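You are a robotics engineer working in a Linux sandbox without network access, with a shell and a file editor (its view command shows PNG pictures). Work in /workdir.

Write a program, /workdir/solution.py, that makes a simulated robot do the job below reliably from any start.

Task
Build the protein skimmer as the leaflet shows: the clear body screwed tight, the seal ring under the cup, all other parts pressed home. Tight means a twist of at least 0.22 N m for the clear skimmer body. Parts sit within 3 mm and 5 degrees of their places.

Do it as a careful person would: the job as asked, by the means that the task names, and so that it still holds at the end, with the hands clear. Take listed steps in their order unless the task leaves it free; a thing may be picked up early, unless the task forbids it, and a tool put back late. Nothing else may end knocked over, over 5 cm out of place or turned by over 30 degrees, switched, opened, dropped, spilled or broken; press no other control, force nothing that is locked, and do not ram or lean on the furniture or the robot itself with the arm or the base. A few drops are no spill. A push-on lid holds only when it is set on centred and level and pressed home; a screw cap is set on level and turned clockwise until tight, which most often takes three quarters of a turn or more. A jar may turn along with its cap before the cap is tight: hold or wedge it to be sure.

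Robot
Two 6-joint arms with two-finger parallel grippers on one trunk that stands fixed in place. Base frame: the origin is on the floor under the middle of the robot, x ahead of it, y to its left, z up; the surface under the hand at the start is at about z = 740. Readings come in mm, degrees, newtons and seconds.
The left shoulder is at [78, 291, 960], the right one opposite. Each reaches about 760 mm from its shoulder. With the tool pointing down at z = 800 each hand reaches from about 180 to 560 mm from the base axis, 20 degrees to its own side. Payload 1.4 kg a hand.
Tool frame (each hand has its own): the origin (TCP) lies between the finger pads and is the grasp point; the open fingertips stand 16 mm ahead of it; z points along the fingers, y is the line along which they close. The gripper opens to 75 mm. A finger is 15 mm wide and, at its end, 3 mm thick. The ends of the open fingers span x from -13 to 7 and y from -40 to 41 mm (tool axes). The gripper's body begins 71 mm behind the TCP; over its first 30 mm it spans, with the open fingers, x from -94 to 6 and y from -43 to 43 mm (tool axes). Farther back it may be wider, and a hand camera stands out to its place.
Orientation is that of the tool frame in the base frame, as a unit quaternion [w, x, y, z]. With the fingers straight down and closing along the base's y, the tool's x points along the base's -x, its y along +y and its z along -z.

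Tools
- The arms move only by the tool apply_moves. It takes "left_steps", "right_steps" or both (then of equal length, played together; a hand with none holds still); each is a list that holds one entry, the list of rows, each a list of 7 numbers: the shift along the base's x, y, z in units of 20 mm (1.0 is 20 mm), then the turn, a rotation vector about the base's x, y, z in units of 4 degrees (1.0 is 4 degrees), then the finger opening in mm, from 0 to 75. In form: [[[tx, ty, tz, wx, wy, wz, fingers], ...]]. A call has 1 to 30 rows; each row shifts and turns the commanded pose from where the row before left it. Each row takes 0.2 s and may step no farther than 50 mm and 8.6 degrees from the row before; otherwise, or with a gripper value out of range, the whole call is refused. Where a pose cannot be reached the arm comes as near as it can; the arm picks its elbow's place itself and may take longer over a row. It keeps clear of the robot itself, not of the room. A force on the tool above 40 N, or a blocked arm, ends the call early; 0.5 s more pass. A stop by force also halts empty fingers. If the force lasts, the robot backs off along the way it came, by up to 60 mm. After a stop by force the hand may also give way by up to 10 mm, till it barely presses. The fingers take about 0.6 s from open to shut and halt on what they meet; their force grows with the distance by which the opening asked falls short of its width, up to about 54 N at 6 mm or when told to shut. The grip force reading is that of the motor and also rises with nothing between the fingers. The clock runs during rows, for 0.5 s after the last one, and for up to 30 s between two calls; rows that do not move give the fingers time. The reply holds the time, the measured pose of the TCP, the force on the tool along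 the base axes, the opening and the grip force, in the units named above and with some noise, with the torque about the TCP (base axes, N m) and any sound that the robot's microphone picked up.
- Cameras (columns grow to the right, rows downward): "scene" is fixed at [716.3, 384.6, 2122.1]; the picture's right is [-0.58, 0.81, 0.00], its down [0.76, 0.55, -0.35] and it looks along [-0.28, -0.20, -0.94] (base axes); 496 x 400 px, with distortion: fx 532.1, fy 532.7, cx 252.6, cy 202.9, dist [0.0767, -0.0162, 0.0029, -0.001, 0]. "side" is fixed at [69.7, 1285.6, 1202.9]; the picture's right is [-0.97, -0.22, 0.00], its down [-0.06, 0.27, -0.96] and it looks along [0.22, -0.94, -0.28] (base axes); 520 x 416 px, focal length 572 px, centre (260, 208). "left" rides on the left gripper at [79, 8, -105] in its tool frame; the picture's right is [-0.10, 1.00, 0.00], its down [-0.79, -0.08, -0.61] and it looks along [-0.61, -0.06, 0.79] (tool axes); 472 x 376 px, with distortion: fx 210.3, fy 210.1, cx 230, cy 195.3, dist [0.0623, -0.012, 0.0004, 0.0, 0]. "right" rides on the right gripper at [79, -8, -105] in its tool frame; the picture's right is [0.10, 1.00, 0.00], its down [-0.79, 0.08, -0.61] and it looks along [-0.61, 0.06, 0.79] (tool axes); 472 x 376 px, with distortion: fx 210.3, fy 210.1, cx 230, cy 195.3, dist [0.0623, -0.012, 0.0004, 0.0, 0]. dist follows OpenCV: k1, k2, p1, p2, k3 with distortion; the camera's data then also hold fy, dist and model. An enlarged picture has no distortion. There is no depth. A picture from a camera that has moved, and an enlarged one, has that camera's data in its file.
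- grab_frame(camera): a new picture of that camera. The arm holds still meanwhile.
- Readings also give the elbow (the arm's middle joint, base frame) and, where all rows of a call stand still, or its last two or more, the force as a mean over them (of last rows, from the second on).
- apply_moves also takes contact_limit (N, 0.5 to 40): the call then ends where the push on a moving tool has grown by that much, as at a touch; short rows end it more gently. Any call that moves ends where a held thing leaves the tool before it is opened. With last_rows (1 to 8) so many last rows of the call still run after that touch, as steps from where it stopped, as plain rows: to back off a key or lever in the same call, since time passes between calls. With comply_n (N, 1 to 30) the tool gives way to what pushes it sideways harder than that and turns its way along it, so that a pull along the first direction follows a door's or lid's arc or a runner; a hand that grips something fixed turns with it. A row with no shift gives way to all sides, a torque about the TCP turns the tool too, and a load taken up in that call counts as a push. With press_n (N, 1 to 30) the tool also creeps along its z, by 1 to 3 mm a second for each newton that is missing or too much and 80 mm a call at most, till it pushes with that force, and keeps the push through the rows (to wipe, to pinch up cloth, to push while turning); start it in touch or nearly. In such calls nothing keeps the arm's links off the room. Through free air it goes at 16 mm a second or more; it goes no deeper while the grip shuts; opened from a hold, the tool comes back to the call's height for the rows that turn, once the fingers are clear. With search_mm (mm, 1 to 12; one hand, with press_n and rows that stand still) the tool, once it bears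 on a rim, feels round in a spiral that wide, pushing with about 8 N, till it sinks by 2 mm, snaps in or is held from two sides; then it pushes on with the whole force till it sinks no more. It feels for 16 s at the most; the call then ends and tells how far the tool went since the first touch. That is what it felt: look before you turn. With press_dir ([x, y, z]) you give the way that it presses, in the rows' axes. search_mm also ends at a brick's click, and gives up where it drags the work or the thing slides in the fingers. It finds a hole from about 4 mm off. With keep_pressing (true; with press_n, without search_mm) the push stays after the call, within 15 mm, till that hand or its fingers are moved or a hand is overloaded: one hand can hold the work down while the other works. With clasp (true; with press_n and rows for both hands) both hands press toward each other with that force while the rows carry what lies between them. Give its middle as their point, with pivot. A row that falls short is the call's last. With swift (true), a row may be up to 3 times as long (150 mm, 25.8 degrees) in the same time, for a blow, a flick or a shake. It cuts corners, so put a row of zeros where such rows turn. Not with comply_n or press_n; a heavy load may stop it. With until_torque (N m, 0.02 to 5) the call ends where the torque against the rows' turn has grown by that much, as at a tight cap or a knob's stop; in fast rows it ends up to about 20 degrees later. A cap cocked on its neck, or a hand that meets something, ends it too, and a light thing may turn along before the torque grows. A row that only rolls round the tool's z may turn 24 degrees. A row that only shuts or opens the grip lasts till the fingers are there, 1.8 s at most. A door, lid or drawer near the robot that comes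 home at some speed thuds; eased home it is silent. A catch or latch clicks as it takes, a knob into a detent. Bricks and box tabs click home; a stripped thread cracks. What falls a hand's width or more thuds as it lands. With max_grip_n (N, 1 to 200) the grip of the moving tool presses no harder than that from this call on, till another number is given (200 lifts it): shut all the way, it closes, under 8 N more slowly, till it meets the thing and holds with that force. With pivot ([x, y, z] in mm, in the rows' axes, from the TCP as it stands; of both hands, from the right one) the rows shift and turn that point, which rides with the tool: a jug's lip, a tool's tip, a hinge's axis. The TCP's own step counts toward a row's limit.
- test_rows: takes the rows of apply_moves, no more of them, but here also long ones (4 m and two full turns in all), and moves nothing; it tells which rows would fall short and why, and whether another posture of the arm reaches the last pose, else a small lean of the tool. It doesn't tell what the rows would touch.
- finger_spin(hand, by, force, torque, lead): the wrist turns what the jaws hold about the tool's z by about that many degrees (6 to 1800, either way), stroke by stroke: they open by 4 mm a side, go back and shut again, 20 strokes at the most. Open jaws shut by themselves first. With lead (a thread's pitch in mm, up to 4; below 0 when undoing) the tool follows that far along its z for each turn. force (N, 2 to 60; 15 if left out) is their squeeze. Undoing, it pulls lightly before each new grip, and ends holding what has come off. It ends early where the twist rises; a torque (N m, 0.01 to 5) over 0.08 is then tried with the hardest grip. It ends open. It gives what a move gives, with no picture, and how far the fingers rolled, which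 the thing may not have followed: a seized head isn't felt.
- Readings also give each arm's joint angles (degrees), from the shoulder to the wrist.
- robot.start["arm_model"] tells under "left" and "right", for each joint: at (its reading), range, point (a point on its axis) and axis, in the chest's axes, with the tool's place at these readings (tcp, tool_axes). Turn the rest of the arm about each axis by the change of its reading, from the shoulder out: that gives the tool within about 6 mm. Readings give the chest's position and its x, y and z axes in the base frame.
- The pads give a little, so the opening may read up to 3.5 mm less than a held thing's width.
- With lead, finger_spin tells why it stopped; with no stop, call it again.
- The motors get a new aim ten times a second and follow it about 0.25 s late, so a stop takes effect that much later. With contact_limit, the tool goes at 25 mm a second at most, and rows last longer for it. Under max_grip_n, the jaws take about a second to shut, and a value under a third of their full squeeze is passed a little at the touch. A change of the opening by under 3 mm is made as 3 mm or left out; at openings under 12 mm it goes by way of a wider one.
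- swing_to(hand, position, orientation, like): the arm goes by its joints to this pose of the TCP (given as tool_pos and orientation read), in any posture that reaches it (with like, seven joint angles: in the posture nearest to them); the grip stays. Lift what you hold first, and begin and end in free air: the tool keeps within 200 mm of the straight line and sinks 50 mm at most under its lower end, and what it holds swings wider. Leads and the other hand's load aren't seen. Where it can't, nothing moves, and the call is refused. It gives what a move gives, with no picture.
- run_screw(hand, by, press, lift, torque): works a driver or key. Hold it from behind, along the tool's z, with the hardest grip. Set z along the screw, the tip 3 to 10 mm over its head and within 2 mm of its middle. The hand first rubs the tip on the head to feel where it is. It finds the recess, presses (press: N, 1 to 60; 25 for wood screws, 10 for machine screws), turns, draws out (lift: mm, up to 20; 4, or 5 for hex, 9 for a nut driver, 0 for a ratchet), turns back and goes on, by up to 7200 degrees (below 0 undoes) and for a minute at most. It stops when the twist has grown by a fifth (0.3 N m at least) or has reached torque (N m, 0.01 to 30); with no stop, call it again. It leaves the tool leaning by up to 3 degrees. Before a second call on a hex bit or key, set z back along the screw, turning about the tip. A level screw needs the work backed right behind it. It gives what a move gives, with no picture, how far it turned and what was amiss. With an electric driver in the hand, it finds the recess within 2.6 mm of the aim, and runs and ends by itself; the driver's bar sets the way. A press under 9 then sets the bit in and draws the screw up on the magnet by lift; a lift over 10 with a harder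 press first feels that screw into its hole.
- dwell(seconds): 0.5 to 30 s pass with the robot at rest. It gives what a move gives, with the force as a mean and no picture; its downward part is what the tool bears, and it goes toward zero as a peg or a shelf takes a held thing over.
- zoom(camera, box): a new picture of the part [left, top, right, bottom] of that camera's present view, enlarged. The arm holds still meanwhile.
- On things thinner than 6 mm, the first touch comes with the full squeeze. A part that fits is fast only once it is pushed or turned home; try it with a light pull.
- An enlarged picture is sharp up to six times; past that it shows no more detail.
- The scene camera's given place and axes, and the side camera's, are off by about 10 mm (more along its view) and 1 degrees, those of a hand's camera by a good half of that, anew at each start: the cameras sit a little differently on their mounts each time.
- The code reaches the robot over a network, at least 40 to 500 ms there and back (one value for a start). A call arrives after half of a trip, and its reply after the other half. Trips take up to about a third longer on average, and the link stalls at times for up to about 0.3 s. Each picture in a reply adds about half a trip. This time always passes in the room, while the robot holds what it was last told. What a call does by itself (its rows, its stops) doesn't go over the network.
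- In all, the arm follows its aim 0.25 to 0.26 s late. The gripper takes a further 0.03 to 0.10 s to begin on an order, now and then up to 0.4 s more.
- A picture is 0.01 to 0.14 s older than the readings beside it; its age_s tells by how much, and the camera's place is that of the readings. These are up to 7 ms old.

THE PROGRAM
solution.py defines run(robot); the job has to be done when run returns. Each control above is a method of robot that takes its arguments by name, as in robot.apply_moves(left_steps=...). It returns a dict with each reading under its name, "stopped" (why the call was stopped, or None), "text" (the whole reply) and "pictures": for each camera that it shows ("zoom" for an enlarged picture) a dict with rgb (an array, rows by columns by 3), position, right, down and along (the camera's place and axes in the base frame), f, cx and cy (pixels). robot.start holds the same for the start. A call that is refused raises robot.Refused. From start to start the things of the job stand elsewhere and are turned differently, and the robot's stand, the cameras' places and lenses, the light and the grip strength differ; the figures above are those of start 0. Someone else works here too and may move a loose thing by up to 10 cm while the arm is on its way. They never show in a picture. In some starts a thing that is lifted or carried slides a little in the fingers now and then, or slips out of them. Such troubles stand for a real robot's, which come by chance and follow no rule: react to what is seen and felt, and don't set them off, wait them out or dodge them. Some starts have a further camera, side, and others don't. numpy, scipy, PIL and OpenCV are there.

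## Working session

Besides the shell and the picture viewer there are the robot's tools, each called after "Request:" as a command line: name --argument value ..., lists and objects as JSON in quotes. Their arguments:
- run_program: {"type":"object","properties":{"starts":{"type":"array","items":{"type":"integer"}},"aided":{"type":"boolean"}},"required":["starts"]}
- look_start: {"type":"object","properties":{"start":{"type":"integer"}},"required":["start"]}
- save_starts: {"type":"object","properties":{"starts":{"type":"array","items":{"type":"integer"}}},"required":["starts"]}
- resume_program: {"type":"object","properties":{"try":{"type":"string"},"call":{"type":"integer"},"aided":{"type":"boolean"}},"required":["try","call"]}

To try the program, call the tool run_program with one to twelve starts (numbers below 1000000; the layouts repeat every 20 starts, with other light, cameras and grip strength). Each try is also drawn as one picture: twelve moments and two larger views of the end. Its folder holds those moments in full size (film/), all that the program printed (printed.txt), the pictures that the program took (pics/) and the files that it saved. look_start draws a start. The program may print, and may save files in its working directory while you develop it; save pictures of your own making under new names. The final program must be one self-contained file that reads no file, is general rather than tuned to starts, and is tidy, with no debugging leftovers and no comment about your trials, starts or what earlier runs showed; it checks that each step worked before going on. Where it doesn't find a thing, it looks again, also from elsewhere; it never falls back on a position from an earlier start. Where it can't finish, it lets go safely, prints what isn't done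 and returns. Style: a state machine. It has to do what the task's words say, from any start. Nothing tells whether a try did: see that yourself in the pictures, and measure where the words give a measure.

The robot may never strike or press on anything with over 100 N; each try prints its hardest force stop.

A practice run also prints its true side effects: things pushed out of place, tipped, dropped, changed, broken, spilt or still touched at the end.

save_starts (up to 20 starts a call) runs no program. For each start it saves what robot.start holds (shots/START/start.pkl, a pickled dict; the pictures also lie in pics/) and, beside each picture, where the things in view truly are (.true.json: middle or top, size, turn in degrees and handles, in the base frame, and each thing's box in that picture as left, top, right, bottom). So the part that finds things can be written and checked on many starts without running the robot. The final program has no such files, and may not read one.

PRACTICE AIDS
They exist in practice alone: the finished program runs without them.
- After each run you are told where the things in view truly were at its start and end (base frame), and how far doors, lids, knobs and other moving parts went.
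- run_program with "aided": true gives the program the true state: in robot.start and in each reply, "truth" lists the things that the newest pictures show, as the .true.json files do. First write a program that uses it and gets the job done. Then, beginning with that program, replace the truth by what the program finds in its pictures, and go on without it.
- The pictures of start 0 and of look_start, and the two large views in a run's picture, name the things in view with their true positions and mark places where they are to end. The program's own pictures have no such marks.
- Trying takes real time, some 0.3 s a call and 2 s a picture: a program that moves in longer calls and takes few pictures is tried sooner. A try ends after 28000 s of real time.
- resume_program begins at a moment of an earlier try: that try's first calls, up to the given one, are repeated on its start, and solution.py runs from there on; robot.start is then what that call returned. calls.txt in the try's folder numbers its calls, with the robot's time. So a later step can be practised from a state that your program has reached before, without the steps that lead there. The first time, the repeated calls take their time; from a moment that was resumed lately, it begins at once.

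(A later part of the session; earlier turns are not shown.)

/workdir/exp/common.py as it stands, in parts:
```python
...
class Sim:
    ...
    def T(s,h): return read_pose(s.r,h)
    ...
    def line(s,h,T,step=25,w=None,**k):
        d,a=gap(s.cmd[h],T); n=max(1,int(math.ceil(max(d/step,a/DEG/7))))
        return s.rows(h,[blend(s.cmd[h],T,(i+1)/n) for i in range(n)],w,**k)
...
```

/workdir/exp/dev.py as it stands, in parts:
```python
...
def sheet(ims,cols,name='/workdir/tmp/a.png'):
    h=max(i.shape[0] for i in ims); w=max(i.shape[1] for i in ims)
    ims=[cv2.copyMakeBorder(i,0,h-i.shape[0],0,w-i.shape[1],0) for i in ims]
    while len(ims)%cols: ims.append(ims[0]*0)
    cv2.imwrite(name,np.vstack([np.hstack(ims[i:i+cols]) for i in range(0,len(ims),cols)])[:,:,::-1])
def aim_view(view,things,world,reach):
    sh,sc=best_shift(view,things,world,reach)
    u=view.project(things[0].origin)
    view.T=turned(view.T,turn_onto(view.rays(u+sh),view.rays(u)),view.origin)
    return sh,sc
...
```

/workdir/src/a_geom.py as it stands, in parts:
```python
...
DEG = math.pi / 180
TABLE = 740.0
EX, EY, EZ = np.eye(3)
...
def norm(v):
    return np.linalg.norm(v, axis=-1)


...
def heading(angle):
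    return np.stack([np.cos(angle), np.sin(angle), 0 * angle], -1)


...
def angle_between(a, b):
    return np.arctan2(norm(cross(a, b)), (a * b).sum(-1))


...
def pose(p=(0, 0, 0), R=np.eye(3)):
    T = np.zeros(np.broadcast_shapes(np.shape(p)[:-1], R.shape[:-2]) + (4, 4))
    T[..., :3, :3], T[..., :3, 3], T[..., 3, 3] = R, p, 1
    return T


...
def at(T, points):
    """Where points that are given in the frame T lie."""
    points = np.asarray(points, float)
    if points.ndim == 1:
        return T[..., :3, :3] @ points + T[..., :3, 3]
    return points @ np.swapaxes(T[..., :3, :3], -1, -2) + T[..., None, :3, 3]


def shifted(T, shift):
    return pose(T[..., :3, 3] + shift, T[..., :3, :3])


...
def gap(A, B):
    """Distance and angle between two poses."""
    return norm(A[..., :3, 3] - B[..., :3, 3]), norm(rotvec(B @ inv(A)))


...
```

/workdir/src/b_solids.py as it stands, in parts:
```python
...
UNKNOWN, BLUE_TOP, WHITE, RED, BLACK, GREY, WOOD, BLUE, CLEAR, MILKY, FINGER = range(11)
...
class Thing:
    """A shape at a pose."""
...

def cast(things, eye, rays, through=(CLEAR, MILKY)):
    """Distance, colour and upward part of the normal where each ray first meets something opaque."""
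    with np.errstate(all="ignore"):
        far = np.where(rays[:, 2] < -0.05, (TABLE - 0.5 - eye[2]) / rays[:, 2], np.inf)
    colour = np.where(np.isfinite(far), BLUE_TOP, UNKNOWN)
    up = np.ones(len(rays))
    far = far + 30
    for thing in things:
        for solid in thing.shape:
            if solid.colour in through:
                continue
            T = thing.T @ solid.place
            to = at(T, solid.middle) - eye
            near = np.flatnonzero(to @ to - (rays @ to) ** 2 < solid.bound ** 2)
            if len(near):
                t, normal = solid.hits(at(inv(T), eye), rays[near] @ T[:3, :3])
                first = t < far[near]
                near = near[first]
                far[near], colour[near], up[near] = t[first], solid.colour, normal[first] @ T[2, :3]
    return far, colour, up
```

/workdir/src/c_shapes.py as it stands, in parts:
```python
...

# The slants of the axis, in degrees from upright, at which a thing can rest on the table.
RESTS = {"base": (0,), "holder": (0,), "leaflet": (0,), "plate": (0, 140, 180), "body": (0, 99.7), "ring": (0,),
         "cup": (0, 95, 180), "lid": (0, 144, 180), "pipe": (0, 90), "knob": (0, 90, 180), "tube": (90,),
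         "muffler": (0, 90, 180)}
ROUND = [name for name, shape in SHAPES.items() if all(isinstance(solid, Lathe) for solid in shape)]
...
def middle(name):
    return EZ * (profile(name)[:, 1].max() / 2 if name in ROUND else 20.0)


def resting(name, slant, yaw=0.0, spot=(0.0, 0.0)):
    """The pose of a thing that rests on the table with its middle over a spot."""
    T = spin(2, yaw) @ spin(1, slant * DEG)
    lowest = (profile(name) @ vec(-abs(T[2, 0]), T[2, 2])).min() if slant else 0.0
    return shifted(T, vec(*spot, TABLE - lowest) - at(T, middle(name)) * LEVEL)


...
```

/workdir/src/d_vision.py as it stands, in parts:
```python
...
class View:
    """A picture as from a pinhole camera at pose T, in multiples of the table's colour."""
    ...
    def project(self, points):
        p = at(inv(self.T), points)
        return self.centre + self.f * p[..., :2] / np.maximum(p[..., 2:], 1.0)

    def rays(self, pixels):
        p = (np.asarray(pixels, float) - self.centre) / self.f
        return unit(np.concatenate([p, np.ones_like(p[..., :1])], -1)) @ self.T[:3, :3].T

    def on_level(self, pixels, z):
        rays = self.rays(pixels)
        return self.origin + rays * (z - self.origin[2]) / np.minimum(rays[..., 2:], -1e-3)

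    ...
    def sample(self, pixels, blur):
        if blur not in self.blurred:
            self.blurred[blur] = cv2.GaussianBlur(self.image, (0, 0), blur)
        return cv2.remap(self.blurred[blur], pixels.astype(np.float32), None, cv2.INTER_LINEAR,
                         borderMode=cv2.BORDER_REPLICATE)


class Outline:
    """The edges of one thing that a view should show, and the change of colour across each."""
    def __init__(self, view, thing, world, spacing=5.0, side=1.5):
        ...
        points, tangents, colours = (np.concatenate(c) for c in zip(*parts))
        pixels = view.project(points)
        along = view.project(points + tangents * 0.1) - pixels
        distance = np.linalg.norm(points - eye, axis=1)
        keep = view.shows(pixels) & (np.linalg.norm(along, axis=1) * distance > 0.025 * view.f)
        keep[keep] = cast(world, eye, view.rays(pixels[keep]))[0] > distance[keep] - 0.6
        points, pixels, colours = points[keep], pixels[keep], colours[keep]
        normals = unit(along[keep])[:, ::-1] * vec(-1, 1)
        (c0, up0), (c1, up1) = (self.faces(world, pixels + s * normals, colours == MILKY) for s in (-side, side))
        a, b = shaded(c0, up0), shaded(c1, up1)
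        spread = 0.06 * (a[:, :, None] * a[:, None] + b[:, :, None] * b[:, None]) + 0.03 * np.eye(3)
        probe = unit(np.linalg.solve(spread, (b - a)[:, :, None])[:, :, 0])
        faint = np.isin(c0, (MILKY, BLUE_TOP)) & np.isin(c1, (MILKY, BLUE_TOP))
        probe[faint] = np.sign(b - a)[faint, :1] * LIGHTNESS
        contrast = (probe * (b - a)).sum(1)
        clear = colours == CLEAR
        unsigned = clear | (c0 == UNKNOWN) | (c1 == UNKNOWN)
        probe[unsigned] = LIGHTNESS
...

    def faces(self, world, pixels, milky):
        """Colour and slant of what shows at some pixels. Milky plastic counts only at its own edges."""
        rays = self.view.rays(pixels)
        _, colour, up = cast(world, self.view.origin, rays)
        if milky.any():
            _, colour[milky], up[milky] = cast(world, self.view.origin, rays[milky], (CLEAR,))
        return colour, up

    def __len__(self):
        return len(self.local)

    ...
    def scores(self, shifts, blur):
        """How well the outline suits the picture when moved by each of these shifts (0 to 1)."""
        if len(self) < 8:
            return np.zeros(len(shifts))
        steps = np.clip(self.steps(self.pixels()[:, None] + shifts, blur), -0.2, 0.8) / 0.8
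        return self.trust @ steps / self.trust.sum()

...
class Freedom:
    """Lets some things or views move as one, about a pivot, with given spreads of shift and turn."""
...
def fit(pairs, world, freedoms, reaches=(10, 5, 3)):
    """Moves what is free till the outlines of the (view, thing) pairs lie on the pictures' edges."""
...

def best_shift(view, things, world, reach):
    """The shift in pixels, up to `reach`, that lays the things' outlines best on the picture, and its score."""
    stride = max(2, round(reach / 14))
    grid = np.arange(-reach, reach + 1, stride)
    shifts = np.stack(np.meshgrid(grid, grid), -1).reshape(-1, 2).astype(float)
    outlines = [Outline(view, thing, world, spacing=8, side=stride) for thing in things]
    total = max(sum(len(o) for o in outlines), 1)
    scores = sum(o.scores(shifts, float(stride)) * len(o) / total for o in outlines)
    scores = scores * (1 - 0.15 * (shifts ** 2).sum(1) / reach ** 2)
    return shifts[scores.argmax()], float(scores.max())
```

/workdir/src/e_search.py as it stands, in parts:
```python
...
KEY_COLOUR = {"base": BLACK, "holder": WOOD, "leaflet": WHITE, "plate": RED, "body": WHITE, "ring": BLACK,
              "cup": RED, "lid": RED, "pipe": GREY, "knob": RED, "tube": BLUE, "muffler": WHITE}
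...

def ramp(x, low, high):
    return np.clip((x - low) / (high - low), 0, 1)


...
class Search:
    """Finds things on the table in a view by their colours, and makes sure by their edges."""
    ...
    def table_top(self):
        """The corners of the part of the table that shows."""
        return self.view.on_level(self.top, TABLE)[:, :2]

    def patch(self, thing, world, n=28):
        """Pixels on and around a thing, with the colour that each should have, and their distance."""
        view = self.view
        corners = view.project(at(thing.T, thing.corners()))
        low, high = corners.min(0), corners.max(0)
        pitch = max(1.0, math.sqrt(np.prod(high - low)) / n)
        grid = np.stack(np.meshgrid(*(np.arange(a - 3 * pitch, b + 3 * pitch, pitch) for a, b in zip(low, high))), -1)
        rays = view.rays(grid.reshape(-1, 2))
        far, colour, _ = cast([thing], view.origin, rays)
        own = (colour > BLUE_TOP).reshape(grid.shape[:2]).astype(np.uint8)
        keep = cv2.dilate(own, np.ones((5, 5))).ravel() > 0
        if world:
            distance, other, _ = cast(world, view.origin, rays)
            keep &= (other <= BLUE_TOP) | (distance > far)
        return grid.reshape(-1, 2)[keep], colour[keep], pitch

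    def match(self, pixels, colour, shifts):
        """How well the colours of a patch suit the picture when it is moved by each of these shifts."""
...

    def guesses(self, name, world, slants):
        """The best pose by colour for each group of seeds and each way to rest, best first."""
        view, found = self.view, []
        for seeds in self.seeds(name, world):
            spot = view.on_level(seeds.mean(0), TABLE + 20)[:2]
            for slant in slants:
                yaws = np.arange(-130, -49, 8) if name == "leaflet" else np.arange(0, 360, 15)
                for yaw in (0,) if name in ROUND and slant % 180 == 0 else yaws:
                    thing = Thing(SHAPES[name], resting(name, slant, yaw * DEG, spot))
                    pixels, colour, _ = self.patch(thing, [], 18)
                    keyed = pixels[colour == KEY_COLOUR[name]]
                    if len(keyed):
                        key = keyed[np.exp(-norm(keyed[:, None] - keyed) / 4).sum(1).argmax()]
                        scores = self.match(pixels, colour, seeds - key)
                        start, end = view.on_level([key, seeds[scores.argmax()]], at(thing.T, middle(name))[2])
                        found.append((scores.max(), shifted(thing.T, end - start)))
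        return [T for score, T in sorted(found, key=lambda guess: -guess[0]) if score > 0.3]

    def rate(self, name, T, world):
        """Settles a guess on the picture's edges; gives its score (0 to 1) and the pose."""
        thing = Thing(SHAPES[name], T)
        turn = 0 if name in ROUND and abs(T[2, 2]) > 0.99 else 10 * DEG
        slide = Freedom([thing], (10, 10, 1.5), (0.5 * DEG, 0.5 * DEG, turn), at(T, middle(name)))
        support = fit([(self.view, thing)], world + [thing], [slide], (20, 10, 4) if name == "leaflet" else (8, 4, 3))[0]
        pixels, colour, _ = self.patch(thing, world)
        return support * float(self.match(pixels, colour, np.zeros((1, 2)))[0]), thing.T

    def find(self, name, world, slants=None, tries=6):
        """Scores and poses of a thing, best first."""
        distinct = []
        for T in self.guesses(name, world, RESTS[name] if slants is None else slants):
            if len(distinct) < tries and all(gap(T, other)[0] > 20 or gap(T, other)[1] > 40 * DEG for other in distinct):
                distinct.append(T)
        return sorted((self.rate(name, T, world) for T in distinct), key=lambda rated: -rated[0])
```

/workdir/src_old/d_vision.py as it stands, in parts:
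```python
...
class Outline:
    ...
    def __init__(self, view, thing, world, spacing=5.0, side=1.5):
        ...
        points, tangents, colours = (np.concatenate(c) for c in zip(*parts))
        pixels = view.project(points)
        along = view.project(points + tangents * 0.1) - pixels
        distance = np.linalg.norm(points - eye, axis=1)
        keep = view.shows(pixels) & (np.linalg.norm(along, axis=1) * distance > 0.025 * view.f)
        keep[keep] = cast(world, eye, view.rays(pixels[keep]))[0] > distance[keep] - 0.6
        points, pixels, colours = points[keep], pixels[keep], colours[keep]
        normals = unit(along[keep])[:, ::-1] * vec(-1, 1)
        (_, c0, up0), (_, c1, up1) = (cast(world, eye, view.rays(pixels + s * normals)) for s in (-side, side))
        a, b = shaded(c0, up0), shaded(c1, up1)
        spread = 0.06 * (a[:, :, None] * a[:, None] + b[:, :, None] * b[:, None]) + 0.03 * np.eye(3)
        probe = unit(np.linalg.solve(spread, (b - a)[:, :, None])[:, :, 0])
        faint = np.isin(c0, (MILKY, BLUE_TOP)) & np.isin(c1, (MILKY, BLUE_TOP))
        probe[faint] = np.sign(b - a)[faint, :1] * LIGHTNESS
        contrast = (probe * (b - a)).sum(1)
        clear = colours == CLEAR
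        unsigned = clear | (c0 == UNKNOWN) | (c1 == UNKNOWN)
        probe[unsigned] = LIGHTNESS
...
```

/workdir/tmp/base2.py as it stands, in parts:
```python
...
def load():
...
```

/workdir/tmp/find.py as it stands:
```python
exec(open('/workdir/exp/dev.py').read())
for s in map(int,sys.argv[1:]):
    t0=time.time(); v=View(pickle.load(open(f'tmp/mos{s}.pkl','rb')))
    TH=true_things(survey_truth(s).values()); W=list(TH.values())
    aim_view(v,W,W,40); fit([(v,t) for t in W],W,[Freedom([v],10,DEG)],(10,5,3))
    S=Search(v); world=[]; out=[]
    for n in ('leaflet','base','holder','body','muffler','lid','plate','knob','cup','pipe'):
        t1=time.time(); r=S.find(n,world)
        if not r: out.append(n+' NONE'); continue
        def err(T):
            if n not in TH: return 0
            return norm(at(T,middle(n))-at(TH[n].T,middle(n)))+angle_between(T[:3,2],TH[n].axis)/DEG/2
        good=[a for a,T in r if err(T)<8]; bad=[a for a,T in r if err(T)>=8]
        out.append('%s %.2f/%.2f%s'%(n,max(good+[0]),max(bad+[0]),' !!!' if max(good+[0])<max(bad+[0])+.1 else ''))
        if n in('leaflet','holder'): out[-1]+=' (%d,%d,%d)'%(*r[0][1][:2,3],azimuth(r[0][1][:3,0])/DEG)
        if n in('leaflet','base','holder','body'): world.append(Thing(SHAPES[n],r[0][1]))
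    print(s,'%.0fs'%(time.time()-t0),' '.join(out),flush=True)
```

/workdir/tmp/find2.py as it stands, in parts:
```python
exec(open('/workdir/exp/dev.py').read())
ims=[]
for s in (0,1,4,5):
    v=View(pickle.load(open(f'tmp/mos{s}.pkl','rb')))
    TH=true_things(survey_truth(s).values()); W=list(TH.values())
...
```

```bash
cd /workdir && python3 - <<'E'
s=open('src/d_vision.py').read()
s=s.replace('''        (c0, up0), (c1, up1) = (self.faces(world, pixels + s * normals, colours == MILKY) for s in (-side, side))
''','''        (_, c0, up0), (_, c1, up1) = (cast(world, eye, view.rays(pixels + s * normals)) for s in (-side, side))
''')
a=s.index('    def faces('); b=s.index('    def __len__')
s=s[:a]+s[b:]
open('src/d_vision.py','w').write(s)
s=open('src/b_solids.py').read()
s=s.replace("through=(CLEAR, MILKY)","through=(CLEAR,)")
open('src/b_solids.py','w').write(s)
s=open('src/c_shapes.py').read()
s=s.replace('"body": (0, 99.7)','"body": (99.7, 0)').replace('"muffler": (0, 90, 180)','"muffler": (90, 0, 180)').replace("can rest on the table.","can rest on the table; the usual one first.")
open('src/c_shapes.py','w').write(s)
s=open('src/e_search.py').read()
s=s.replace("cast([thing], view.origin, rays)","cast([thing], view.origin, rays, (CLEAR, MILKY))")
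s=s.replace('''                        found.append((scores.max(), shifted(thing.T, end - start)))''','''                        found.append((scores.max() * usualness(name, thing.T), shifted(thing.T, end - start)))''')
s=s.replace('''        return support * float(self.match(pixels, colour, np.zeros((1, 2)))[0]), thing.T
''','''        score = support * usualness(name, T) * float(self.match(pixels, colour, np.zeros((1, 2)))[0])
        if name in ("plate", "lid") and (self.holes(thing.T) > 0.03) != (name == "plate"):
            score *= 0.5
        return score, thing.T

    def holes(self, T):
        """How clearly a disc shows the bubble plate's ring of sixteen holes."""
        angles = np.arange(96) * math.pi / 48
        red = self.view.sample(self.view.project(at(T, heading(angles) * 22.5 + EZ * 4))[None], 0.7)[0, :, 0]
        return abs(np.fft.rfft(red)[16]) / red.sum()
''')
s=s.replace('''def ramp(''','''def usualness(name, T):
    return 1.0 if abs(math.acos(np.clip(T[2, 2], -1, 1)) / DEG - RESTS[name][0]) < 20 else 0.75


def ramp(''')
open('src/e_search.py','w').write(s)
s=open('tmp/find.py').read()
s=s.replace("+angle_between(T[:3,2],TH[n].axis)/DEG/2","+angle_between(T[:3,2],TH[n].axis)/DEG/(12 if n=='body' else 2)")
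s=s.replace("        if n in('leaflet','base','holder','body'): world.append","        if n in('lid','plate'): out[-1]+=' h%.3f'%S.holes(r[0][1])\n        world.append")
s=s.replace("if n in('leaflet','holder')","if n in('leaflet',)")
open('tmp/find.py','w').write(s)
E
export OMP_NUM_THREADS=1; python3 tmp/find.py 0 1 2 3 4 5 6 7 8 9 > tmp/o1 & python3 tmp/find.py 10 11 12 13 14 15 16 17 18 19 >tmp/o2; wait; cat tmp/o1 tmp/o2
```

```text
0 9s leaflet 0.67/0.00 (704,-36,-92) base 0.76/0.14 holder 0.73/0.41 body 0.66/0.18 muffler 0.70/0.25 lid 0.85/0.31 h0.000 plate 0.77/0.61 h0.165 knob 0.67/0.41 cup 0.58/0.15 pipe 0.78/0.01
1 16s leaflet 0.59/0.00 (762,31,-86) base 0.83/0.13 holder 0.92/0.00 body 0.49/0.12 muffler 0.86/0.42 lid 0.88/0.70 h0.000 plate 0.85/0.61 h0.069 knob 0.67/0.44 cup 0.00/0.27 !!! pipe 0.77/0.25
2 8s leaflet 0.46/0.00 (713,-58,-91) base 0.86/0.10 holder 0.92/0.00 body 0.67/0.33 muffler 0.67/0.37 lid 0.85/0.56 h0.000 plate 0.83/0.60 h0.065 knob 0.71/0.49 cup 0.62/0.11 pipe 0.51/0.23
3 11s leaflet 0.60/0.00 (756,-15,-109) base 0.84/0.14 holder 0.92/0.00 body 0.69/0.54 muffler 0.80/0.17 lid 0.85/0.65 h0.000 plate 0.79/0.59 h0.072 knob 0.66/0.36 cup 0.00/0.26 !!! pipe 0.83/0.26
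4 11s leaflet 0.39/0.00 (841,59,-80) base 0.89/0.24 holder 0.84/0.00 body 0.21/0.13 !!! muffler 0.74/0.30 lid 0.85/0.64 h0.001 plate 0.82/0.61 h0.087 knob 0.73/0.52 cup 0.60/0.13 pipe 0.79/0.36
5 9s leaflet 0.70/0.00 (689,96,-88) base 0.70/0.09 holder 0.62/0.00 body 0.00/0.45 !!! muffler 0.77/0.23 lid 0.79/0.76 !!! h0.000 plate 0.81/0.60 h0.093 knob 0.72/0.40 cup 0.53/0.09 pipe 0.82/0.21
6 15s leaflet 0.47/0.00 (721,171,-94) base 0.81/0.28 holder 0.92/0.00 body 0.73/0.13 muffler 0.82/0.35 lid 0.90/0.70 h0.000 plate 0.84/0.62 h0.083 knob 0.77/0.39 cup 0.00/0.30 !!! pipe 0.78/0.40
7 12s leaflet 0.42/0.00 (800,-104,-73) base 0.85/0.13 holder 0.90/0.00 body 0.70/0.16 muffler 0.73/0.45 lid 0.84/0.68 h0.000 plate 0.91/0.63 h0.069 knob 0.71/0.40 cup 0.00/0.23 !!! pipe 0.79/0.34
8 14s leaflet 0.40/0.00 (746,1,-89) base 0.89/0.15 holder 0.90/0.00 body 0.32/0.50 !!! muffler 0.74/0.36 lid 0.73/0.68 !!! h0.001 plate 0.77/0.55 h0.080 knob 0.68/0.41 cup 0.00/0.29 !!! pipe 0.63/0.03
9 14s leaflet 0.77/0.00 (692,-136,-94) base 0.80/0.12 holder 0.74/0.25 body 0.78/0.27 muffler 0.63/0.26 lid 0.89/0.65 h0.001 plate 0.89/0.64 h0.114 knob 0.79/0.42 cup 0.56/0.11 pipe 0.81/0.18
10 11s leaflet 0.49/0.00 (690,-22,-105) base 0.65/0.13 holder 0.86/0.05 body 0.66/0.09 muffler 0.68/0.29 lid 0.81/0.66 h0.000 plate 0.89/0.62 h0.075 knob 0.65/0.43 cup 0.63/0.11 pipe 0.82/0.26
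11 15s leaflet 0.56/0.00 (806,146,-71) base 0.85/0.09 holder 0.93/0.00 body 0.47/0.08 muffler 0.83/0.12 lid 0.88/0.63 h0.000 plate 0.92/0.32 h0.105 knob 0.70/0.42 cup 0.70/0.09 pipe 0.84/0.32
12 13s leaflet 0.45/0.00 (790,90,-89) base 0.76/0.13 holder 0.93/0.00 body 0.72/0.14 muffler 0.82/0.49 lid 0.90/0.69 h0.002 plate 0.79/0.63 h0.093 knob 0.69/0.42 cup 0.56/0.13 pipe 0.85/0.46
13 12s leaflet 0.52/0.00 (775,-52,-105) base 0.86/0.15 holder 0.89/0.50 body 0.68/0.08 muffler 0.71/0.31 lid 0.91/0.63 h0.000 plate 0.87/0.32 h0.078 knob 0.71/0.47 cup 0.59/0.10 pipe 0.82/0.30
14 8s leaflet 0.64/0.00 (787,39,-97) base 0.89/0.08 holder 0.86/0.00 body 0.37/0.10 muffler 0.78/0.46 lid 0.84/0.66 h0.001 plate 0.80/0.59 h0.077 knob 0.68/0.38 cup 0.00/0.26 !!! pipe 0.74/0.08
15 10s leaflet 0.48/0.00 (790,-148,-95) base 0.80/0.11 holder 0.92/0.00 body 0.48/0.12 muffler 0.70/0.39 lid 0.87/0.71 h0.002 plate 0.81/0.60 h0.074 knob 0.67/0.43 cup 0.00/0.31 !!! pipe 0.83/0.28
16 7s leaflet 0.72/0.00 (695,-195,-97) base 0.83/0.13 holder 0.91/0.46 body 0.53/0.23 muffler 0.73/0.33 lid 0.74/0.67 !!! h0.001 plate 0.87/0.64 h0.103 knob 0.76/0.49 cup 0.00/0.12 !!! pipe 0.80/0.13
17 13s leaflet 0.59/0.00 (737,116,-111) base 0.74/0.34 holder 0.83/0.00 body 0.00/0.22 !!! muffler 0.64/0.32 lid 0.85/0.66 h0.000 plate 0.81/0.61 h0.129 knob 0.72/0.48 cup 0.63/0.12 pipe 0.84/0.37
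18 8s leaflet 0.95/0.00 (760,-23,-86) base 0.83/0.20 holder 0.90/0.00 body 0.57/0.22 muffler 0.73/0.23 lid 0.89/0.65 h0.000 plate 0.83/0.63 h0.098 knob 0.71/0.46 cup 0.00/0.25 !!! pipe 0.81/0.28
19 12s leaflet 0.42/0.00 (848,223,-88) base 0.83/0.14 holder 0.85/0.00 body 0.67/0.19 muffler 0.80/0.23 lid 0.90/0.69 h0.000 plate 0.74/0.60 h0.112 knob 0.67/0.46 cup 0.00/0.15 !!! pipe 0.52/0.08
```

```bash
cd /workdir && python3 - <<'E'
s=open('src/e_search.py').read()
a=s.index('    def guesses('); b=s.index('    def holes(')
s=s[:a]+'''    def guesses(self, name, slant, groups, count):
        """The few poses that suit the colours best, for one way to rest."""
        view, found = self.view, []
        yaws = np.arange(-130, -49, 8) if name == "leaflet" else np.arange(0, 360, 6 if name == "body" else 15)
        for seeds in groups:
            spot = view.on_level(seeds.mean(0), TABLE + 20)[:2]
            for yaw in (0,) if name in ROUND and slant % 180 == 0 else yaws:
                thing = Thing(SHAPES[name], resting(name, slant, yaw * DEG, spot))
                pixels, colour = self.patch(thing, [], 32 if name == "body" else 18)
                keyed = pixels[colour == KEY_COLOUR[name]]
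                if len(keyed):
                    key = keyed[np.exp(-norm(keyed[:, None] - keyed) / 4).sum(1).argmax()]
                    scores = self.match(pixels, colour, seeds - key)
                    found.append((scores.max(), self.slid(name, thing.T, seeds[scores.argmax()] - key)))
        distinct = []
        for score, T in sorted(found, key=lambda guess: -guess[0]):
            if score > 0.25 and all(gap(T, other)[0] > 12 or gap(T, other)[1] > 14 * DEG for other in distinct):
                distinct.append(T)
                if len(distinct) == count:
                    break
        return distinct

    def slid(self, name, T, shift):
        """A pose slid along the table so far that the thing's picture moves by so many pixels."""
        start = at(T, middle(name))
        return shifted(T, self.view.on_level(self.view.project(start) + shift, start[2]) - start)

    def rate(self, name, T, world):
        """Settles a guess on the picture's edges; gives its score (0 to 1) and the pose."""
        thing = Thing(SHAPES[name], T)
        world = world + [thing]
        if name == "cup":
            reach = 24 * self.view.f / norm(thing.origin - self.view.origin)
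            thing.T = self.slid(name, T, best_shifts(self.view, [thing], world, reach)[0])
        turn = 0 if name in ROUND and abs(T[2, 2]) > 0.99 else 10 * DEG
        slide = Freedom([thing], (10, 10, 1.5), (0.5 * DEG, 0.5 * DEG, turn), at(T, middle(name)))
        support = fit([(self.view, thing)], world, [slide], (20, 10, 4) if name == "leaflet" else (8, 4, 3))[0]
        score = support * float(self.match(*self.patch(thing, world[:-1]), np.zeros((1, 2)))[0])
        if name in ("plate", "lid") and (self.holes(thing.T) > 0.03) != (name == "plate"):
            score *= 0.5
        return score, thing.T

'''+s[b:]
a=s.index('    def find(')
s=s[:a]+'''    def find(self, name, world):
        """Scores and poses of a thing, best first. The usual way to rest has the benefit of the doubt."""
        groups, found = self.seeds(name, world), []
        for slant in RESTS[name]:
            usual = slant == RESTS[name][0]
            for T in self.guesses(name, slant, groups, 6 if usual else 3):
                score, T = self.rate(name, T, world)
                found.append((score * (1.0 if usual else 0.75), T))
        return sorted(found, key=lambda rated: -rated[0])
'''
a=s.index('def usualness('); b=s.index('def ramp(')
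s=s[:a]+s[b:]
s=s.replace("return grid.reshape(-1, 2)[keep], colour[keep], pitch","return grid.reshape(-1, 2)[keep], colour[keep]").replace("with the colour that each should have, and their distance.","and the colour that each should have.")
open('src/e_search.py','w').write(s)
s=open('src/d_vision.py').read()
a=s.index('def best_shift(')
s=s[:a]+'''def best_shifts(view, things, world, reach, count=1):
    """The shifts in pixels, up to `reach`, that lay the things' outlines best on the picture."""
    stride = max(2, round(reach / 14))
    grid = np.arange(-math.ceil(reach / stride), math.ceil(reach / stride) + 1) * float(stride)
    shifts = np.stack(np.meshgrid(grid, grid), -1).reshape(-1, 2)
    outlines = [Outline(view, thing, world, spacing=8, side=0.75 * stride) for thing in things]
    scores = sum(o.scores(shifts, 0.7 * stride) * len(o) for o in outlines)
    scores = (scores * (1 - 0.15 * (shifts ** 2).sum(1) / reach ** 2)).reshape(len(grid), -1).astype(np.float32)
    peaks = np.where(scores >= cv2.dilate(scores, np.ones((5, 5))), scores, -1).ravel()
    order = np.argsort(-peaks)[:count]
    return shifts[order[peaks[order] >= min(0.6 * peaks.max(), peaks.max())]]
'''
open('src/d_vision.py','w').write(s)
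s=open('exp/dev.py').read()
s=s.replace("sh,sc=best_shift(view,things,world,reach)","sh,sc=best_shifts(view,things,world,reach)[0],0")
open('exp/dev.py','w').write(s)
E
export OMP_NUM_THREADS=1; python3 tmp/find.py 0 1 2 3 4 5 6 7 8 9 > tmp/o1 & python3 tmp/find.py 10 11 12 13 14 15 16 17 18 19 >tmp/o2; wait; cat tmp/o1 tmp/o2 | sed -e 's/leaflet.*base/base/' -e 's/ h0\.[0-9]*//g'
```

```text
0 11s base 0.75/0.23 holder 0.75/0.00 body 0.67/0.20 muffler 0.70/0.18 lid 0.83/0.66 plate 0.77/0.61 knob 0.67/0.45 cup 0.58/0.18 pipe 0.78/0.01
1 25s base 0.83/0.13 holder 0.92/0.00 body 0.49/0.14 muffler 0.86/0.22 lid 0.88/0.69 plate 0.85/0.62 knob 0.67/0.44 cup 0.58/0.19 pipe 0.77/0.23
2 11s base 0.86/0.24 holder 0.92/0.00 body 0.68/0.21 muffler 0.67/0.43 lid 0.85/0.57 plate 0.83/0.60 knob 0.71/0.49 cup 0.63/0.18 pipe 0.51/0.23
3 15s base 0.84/0.20 holder 0.92/0.00 body 0.70/0.50 muffler 0.80/0.23 lid 0.85/0.63 plate 0.79/0.59 knob 0.66/0.47 cup 0.50/0.17 pipe 0.83/0.26
4 15s base 0.89/0.23 holder 0.85/0.00 body 0.50/0.16 muffler 0.75/0.17 lid 0.85/0.68 plate 0.82/0.61 knob 0.73/0.52 cup 0.60/0.20 pipe 0.79/0.48
5 11s base 0.70/0.18 holder 0.62/0.00 body 0.34/0.18 muffler 0.79/0.34 lid 0.81/0.76 !!! plate 0.81/0.60 knob 0.72/0.47 cup 0.53/0.18 pipe 0.80/0.22
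6 21s base 0.81/0.28 holder 0.92/0.00 body 0.73/0.29 muffler 0.82/0.30 lid 0.90/0.70 plate 0.84/0.62 knob 0.77/0.50 cup 0.56/0.21 pipe 0.78/0.39
7 15s base 0.85/0.30 holder 0.90/0.00 body 0.65/0.16 muffler 0.73/0.28 lid 0.84/0.58 plate 0.91/0.63 knob 0.71/0.48 cup 0.64/0.20 pipe 0.79/0.33
8 21s base 0.89/0.19 holder 0.90/0.00 body 0.45/0.07 muffler 0.74/0.23 lid 0.73/0.68 !!! plate 0.77/0.55 knob 0.66/0.50 cup 0.51/0.22 pipe 0.63/0.38
9 19s base 0.81/0.19 holder 0.75/0.35 body 0.78/0.24 muffler 0.63/0.20 lid 0.89/0.70 plate 0.89/0.66 knob 0.79/0.50 cup 0.56/0.20 pipe 0.81/0.21
10 15s base 0.65/0.13 holder 0.86/0.11 body 0.66/0.12 muffler 0.67/0.28 lid 0.81/0.65 plate 0.89/0.63 knob 0.65/0.48 cup 0.63/0.21 pipe 0.82/0.26
11 23s base 0.85/0.26 holder 0.94/0.00 body 0.48/0.10 muffler 0.83/0.19 lid 0.89/0.65 plate 0.92/0.32 knob 0.70/0.48 cup 0.69/0.21 pipe 0.84/0.31
12 19s base 0.76/0.24 holder 0.93/0.00 body 0.71/0.28 muffler 0.82/0.49 lid 0.90/0.68 plate 0.79/0.62 knob 0.69/0.42 cup 0.56/0.19 pipe 0.85/0.45
13 16s base 0.87/0.15 holder 0.89/0.00 body 0.67/0.28 muffler 0.72/0.17 lid 0.91/0.63 plate 0.87/0.32 knob 0.71/0.47 cup 0.59/0.16 pipe 0.82/0.47
14 10s base 0.89/0.33 holder 0.86/0.00 body 0.43/0.14 muffler 0.78/0.33 lid 0.84/0.63 plate 0.80/0.59 knob 0.68/0.47 cup 0.68/0.25 pipe 0.74/0.16
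15 14s base 0.80/0.14 holder 0.92/0.00 body 0.47/0.17 muffler 0.74/0.24 lid 0.87/0.71 plate 0.81/0.60 knob 0.67/0.43 cup 0.62/0.18 pipe 0.81/0.29
16 9s base 0.83/0.25 holder 0.91/0.00 body 0.66/0.22 muffler 0.73/0.22 lid 0.74/0.68 !!! plate 0.87/0.64 knob 0.76/0.49 cup 0.00/0.23 !!! pipe 0.80/0.16
17 16s base 0.74/0.23 holder 0.84/0.00 body 0.58/0.19 muffler 0.68/0.31 lid 0.85/0.75 !!! plate 0.81/0.61 knob 0.72/0.48 cup 0.63/0.19 pipe 0.84/0.46
18 11s base 0.83/0.32 holder 0.90/0.00 body 0.57/0.22 muffler 0.73/0.37 lid 0.89/0.73 plate 0.83/0.63 knob 0.71/0.57 cup 0.57/0.19 pipe 0.81/0.28
19 19s base 0.83/0.18 holder 0.86/0.00 body 0.67/0.20 muffler 0.80/0.37 lid 0.90/0.69 plate 0.74/0.60 knob 0.67/0.46 cup 0.58/0.30 pipe 0.52/0.11
```

```bash
cd /workdir && cat > tmp/k.py <<'E'
exec(open('/workdir/exp/dev.py').read())
ims=[]
for s in range(20):
    v=View(pickle.load(open(f'tmp/mos{s}.pkl','rb'))); S=Search(v)
    g=np.stack(np.meshgrid(np.arange(1000,-1000,-5.),np.arange(1100,-100,-5.)),-1)[...,::-1]
    px=v.project(np.concatenate([g,g[...,:1]*0+740],-1).reshape(-1,3)).reshape(*g.shape[:2],2)
    im=cv2.remap(cv2.blur(v.rgb,(3,3)),px.astype(np.float32),None,cv2.INTER_LINEAR)
    top=S.table_top(); cv2.polylines(im,[np.c_[(1000-top[:,1])/5,(1100-top[:,0])/5].astype(np.int32)],True,(255,255,0))
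    for y in (-600,-800,600): cv2.line(im,((1000-y)//5,0),((1000-y)//5,240),(0,255,0))
    cv2.putText(im,str(s),(5,20),0,.7,(255,255,255),2); ims.append(im)
sheet(ims,4)
E
python3 tmp/k.py
```

```text
(no output)
```

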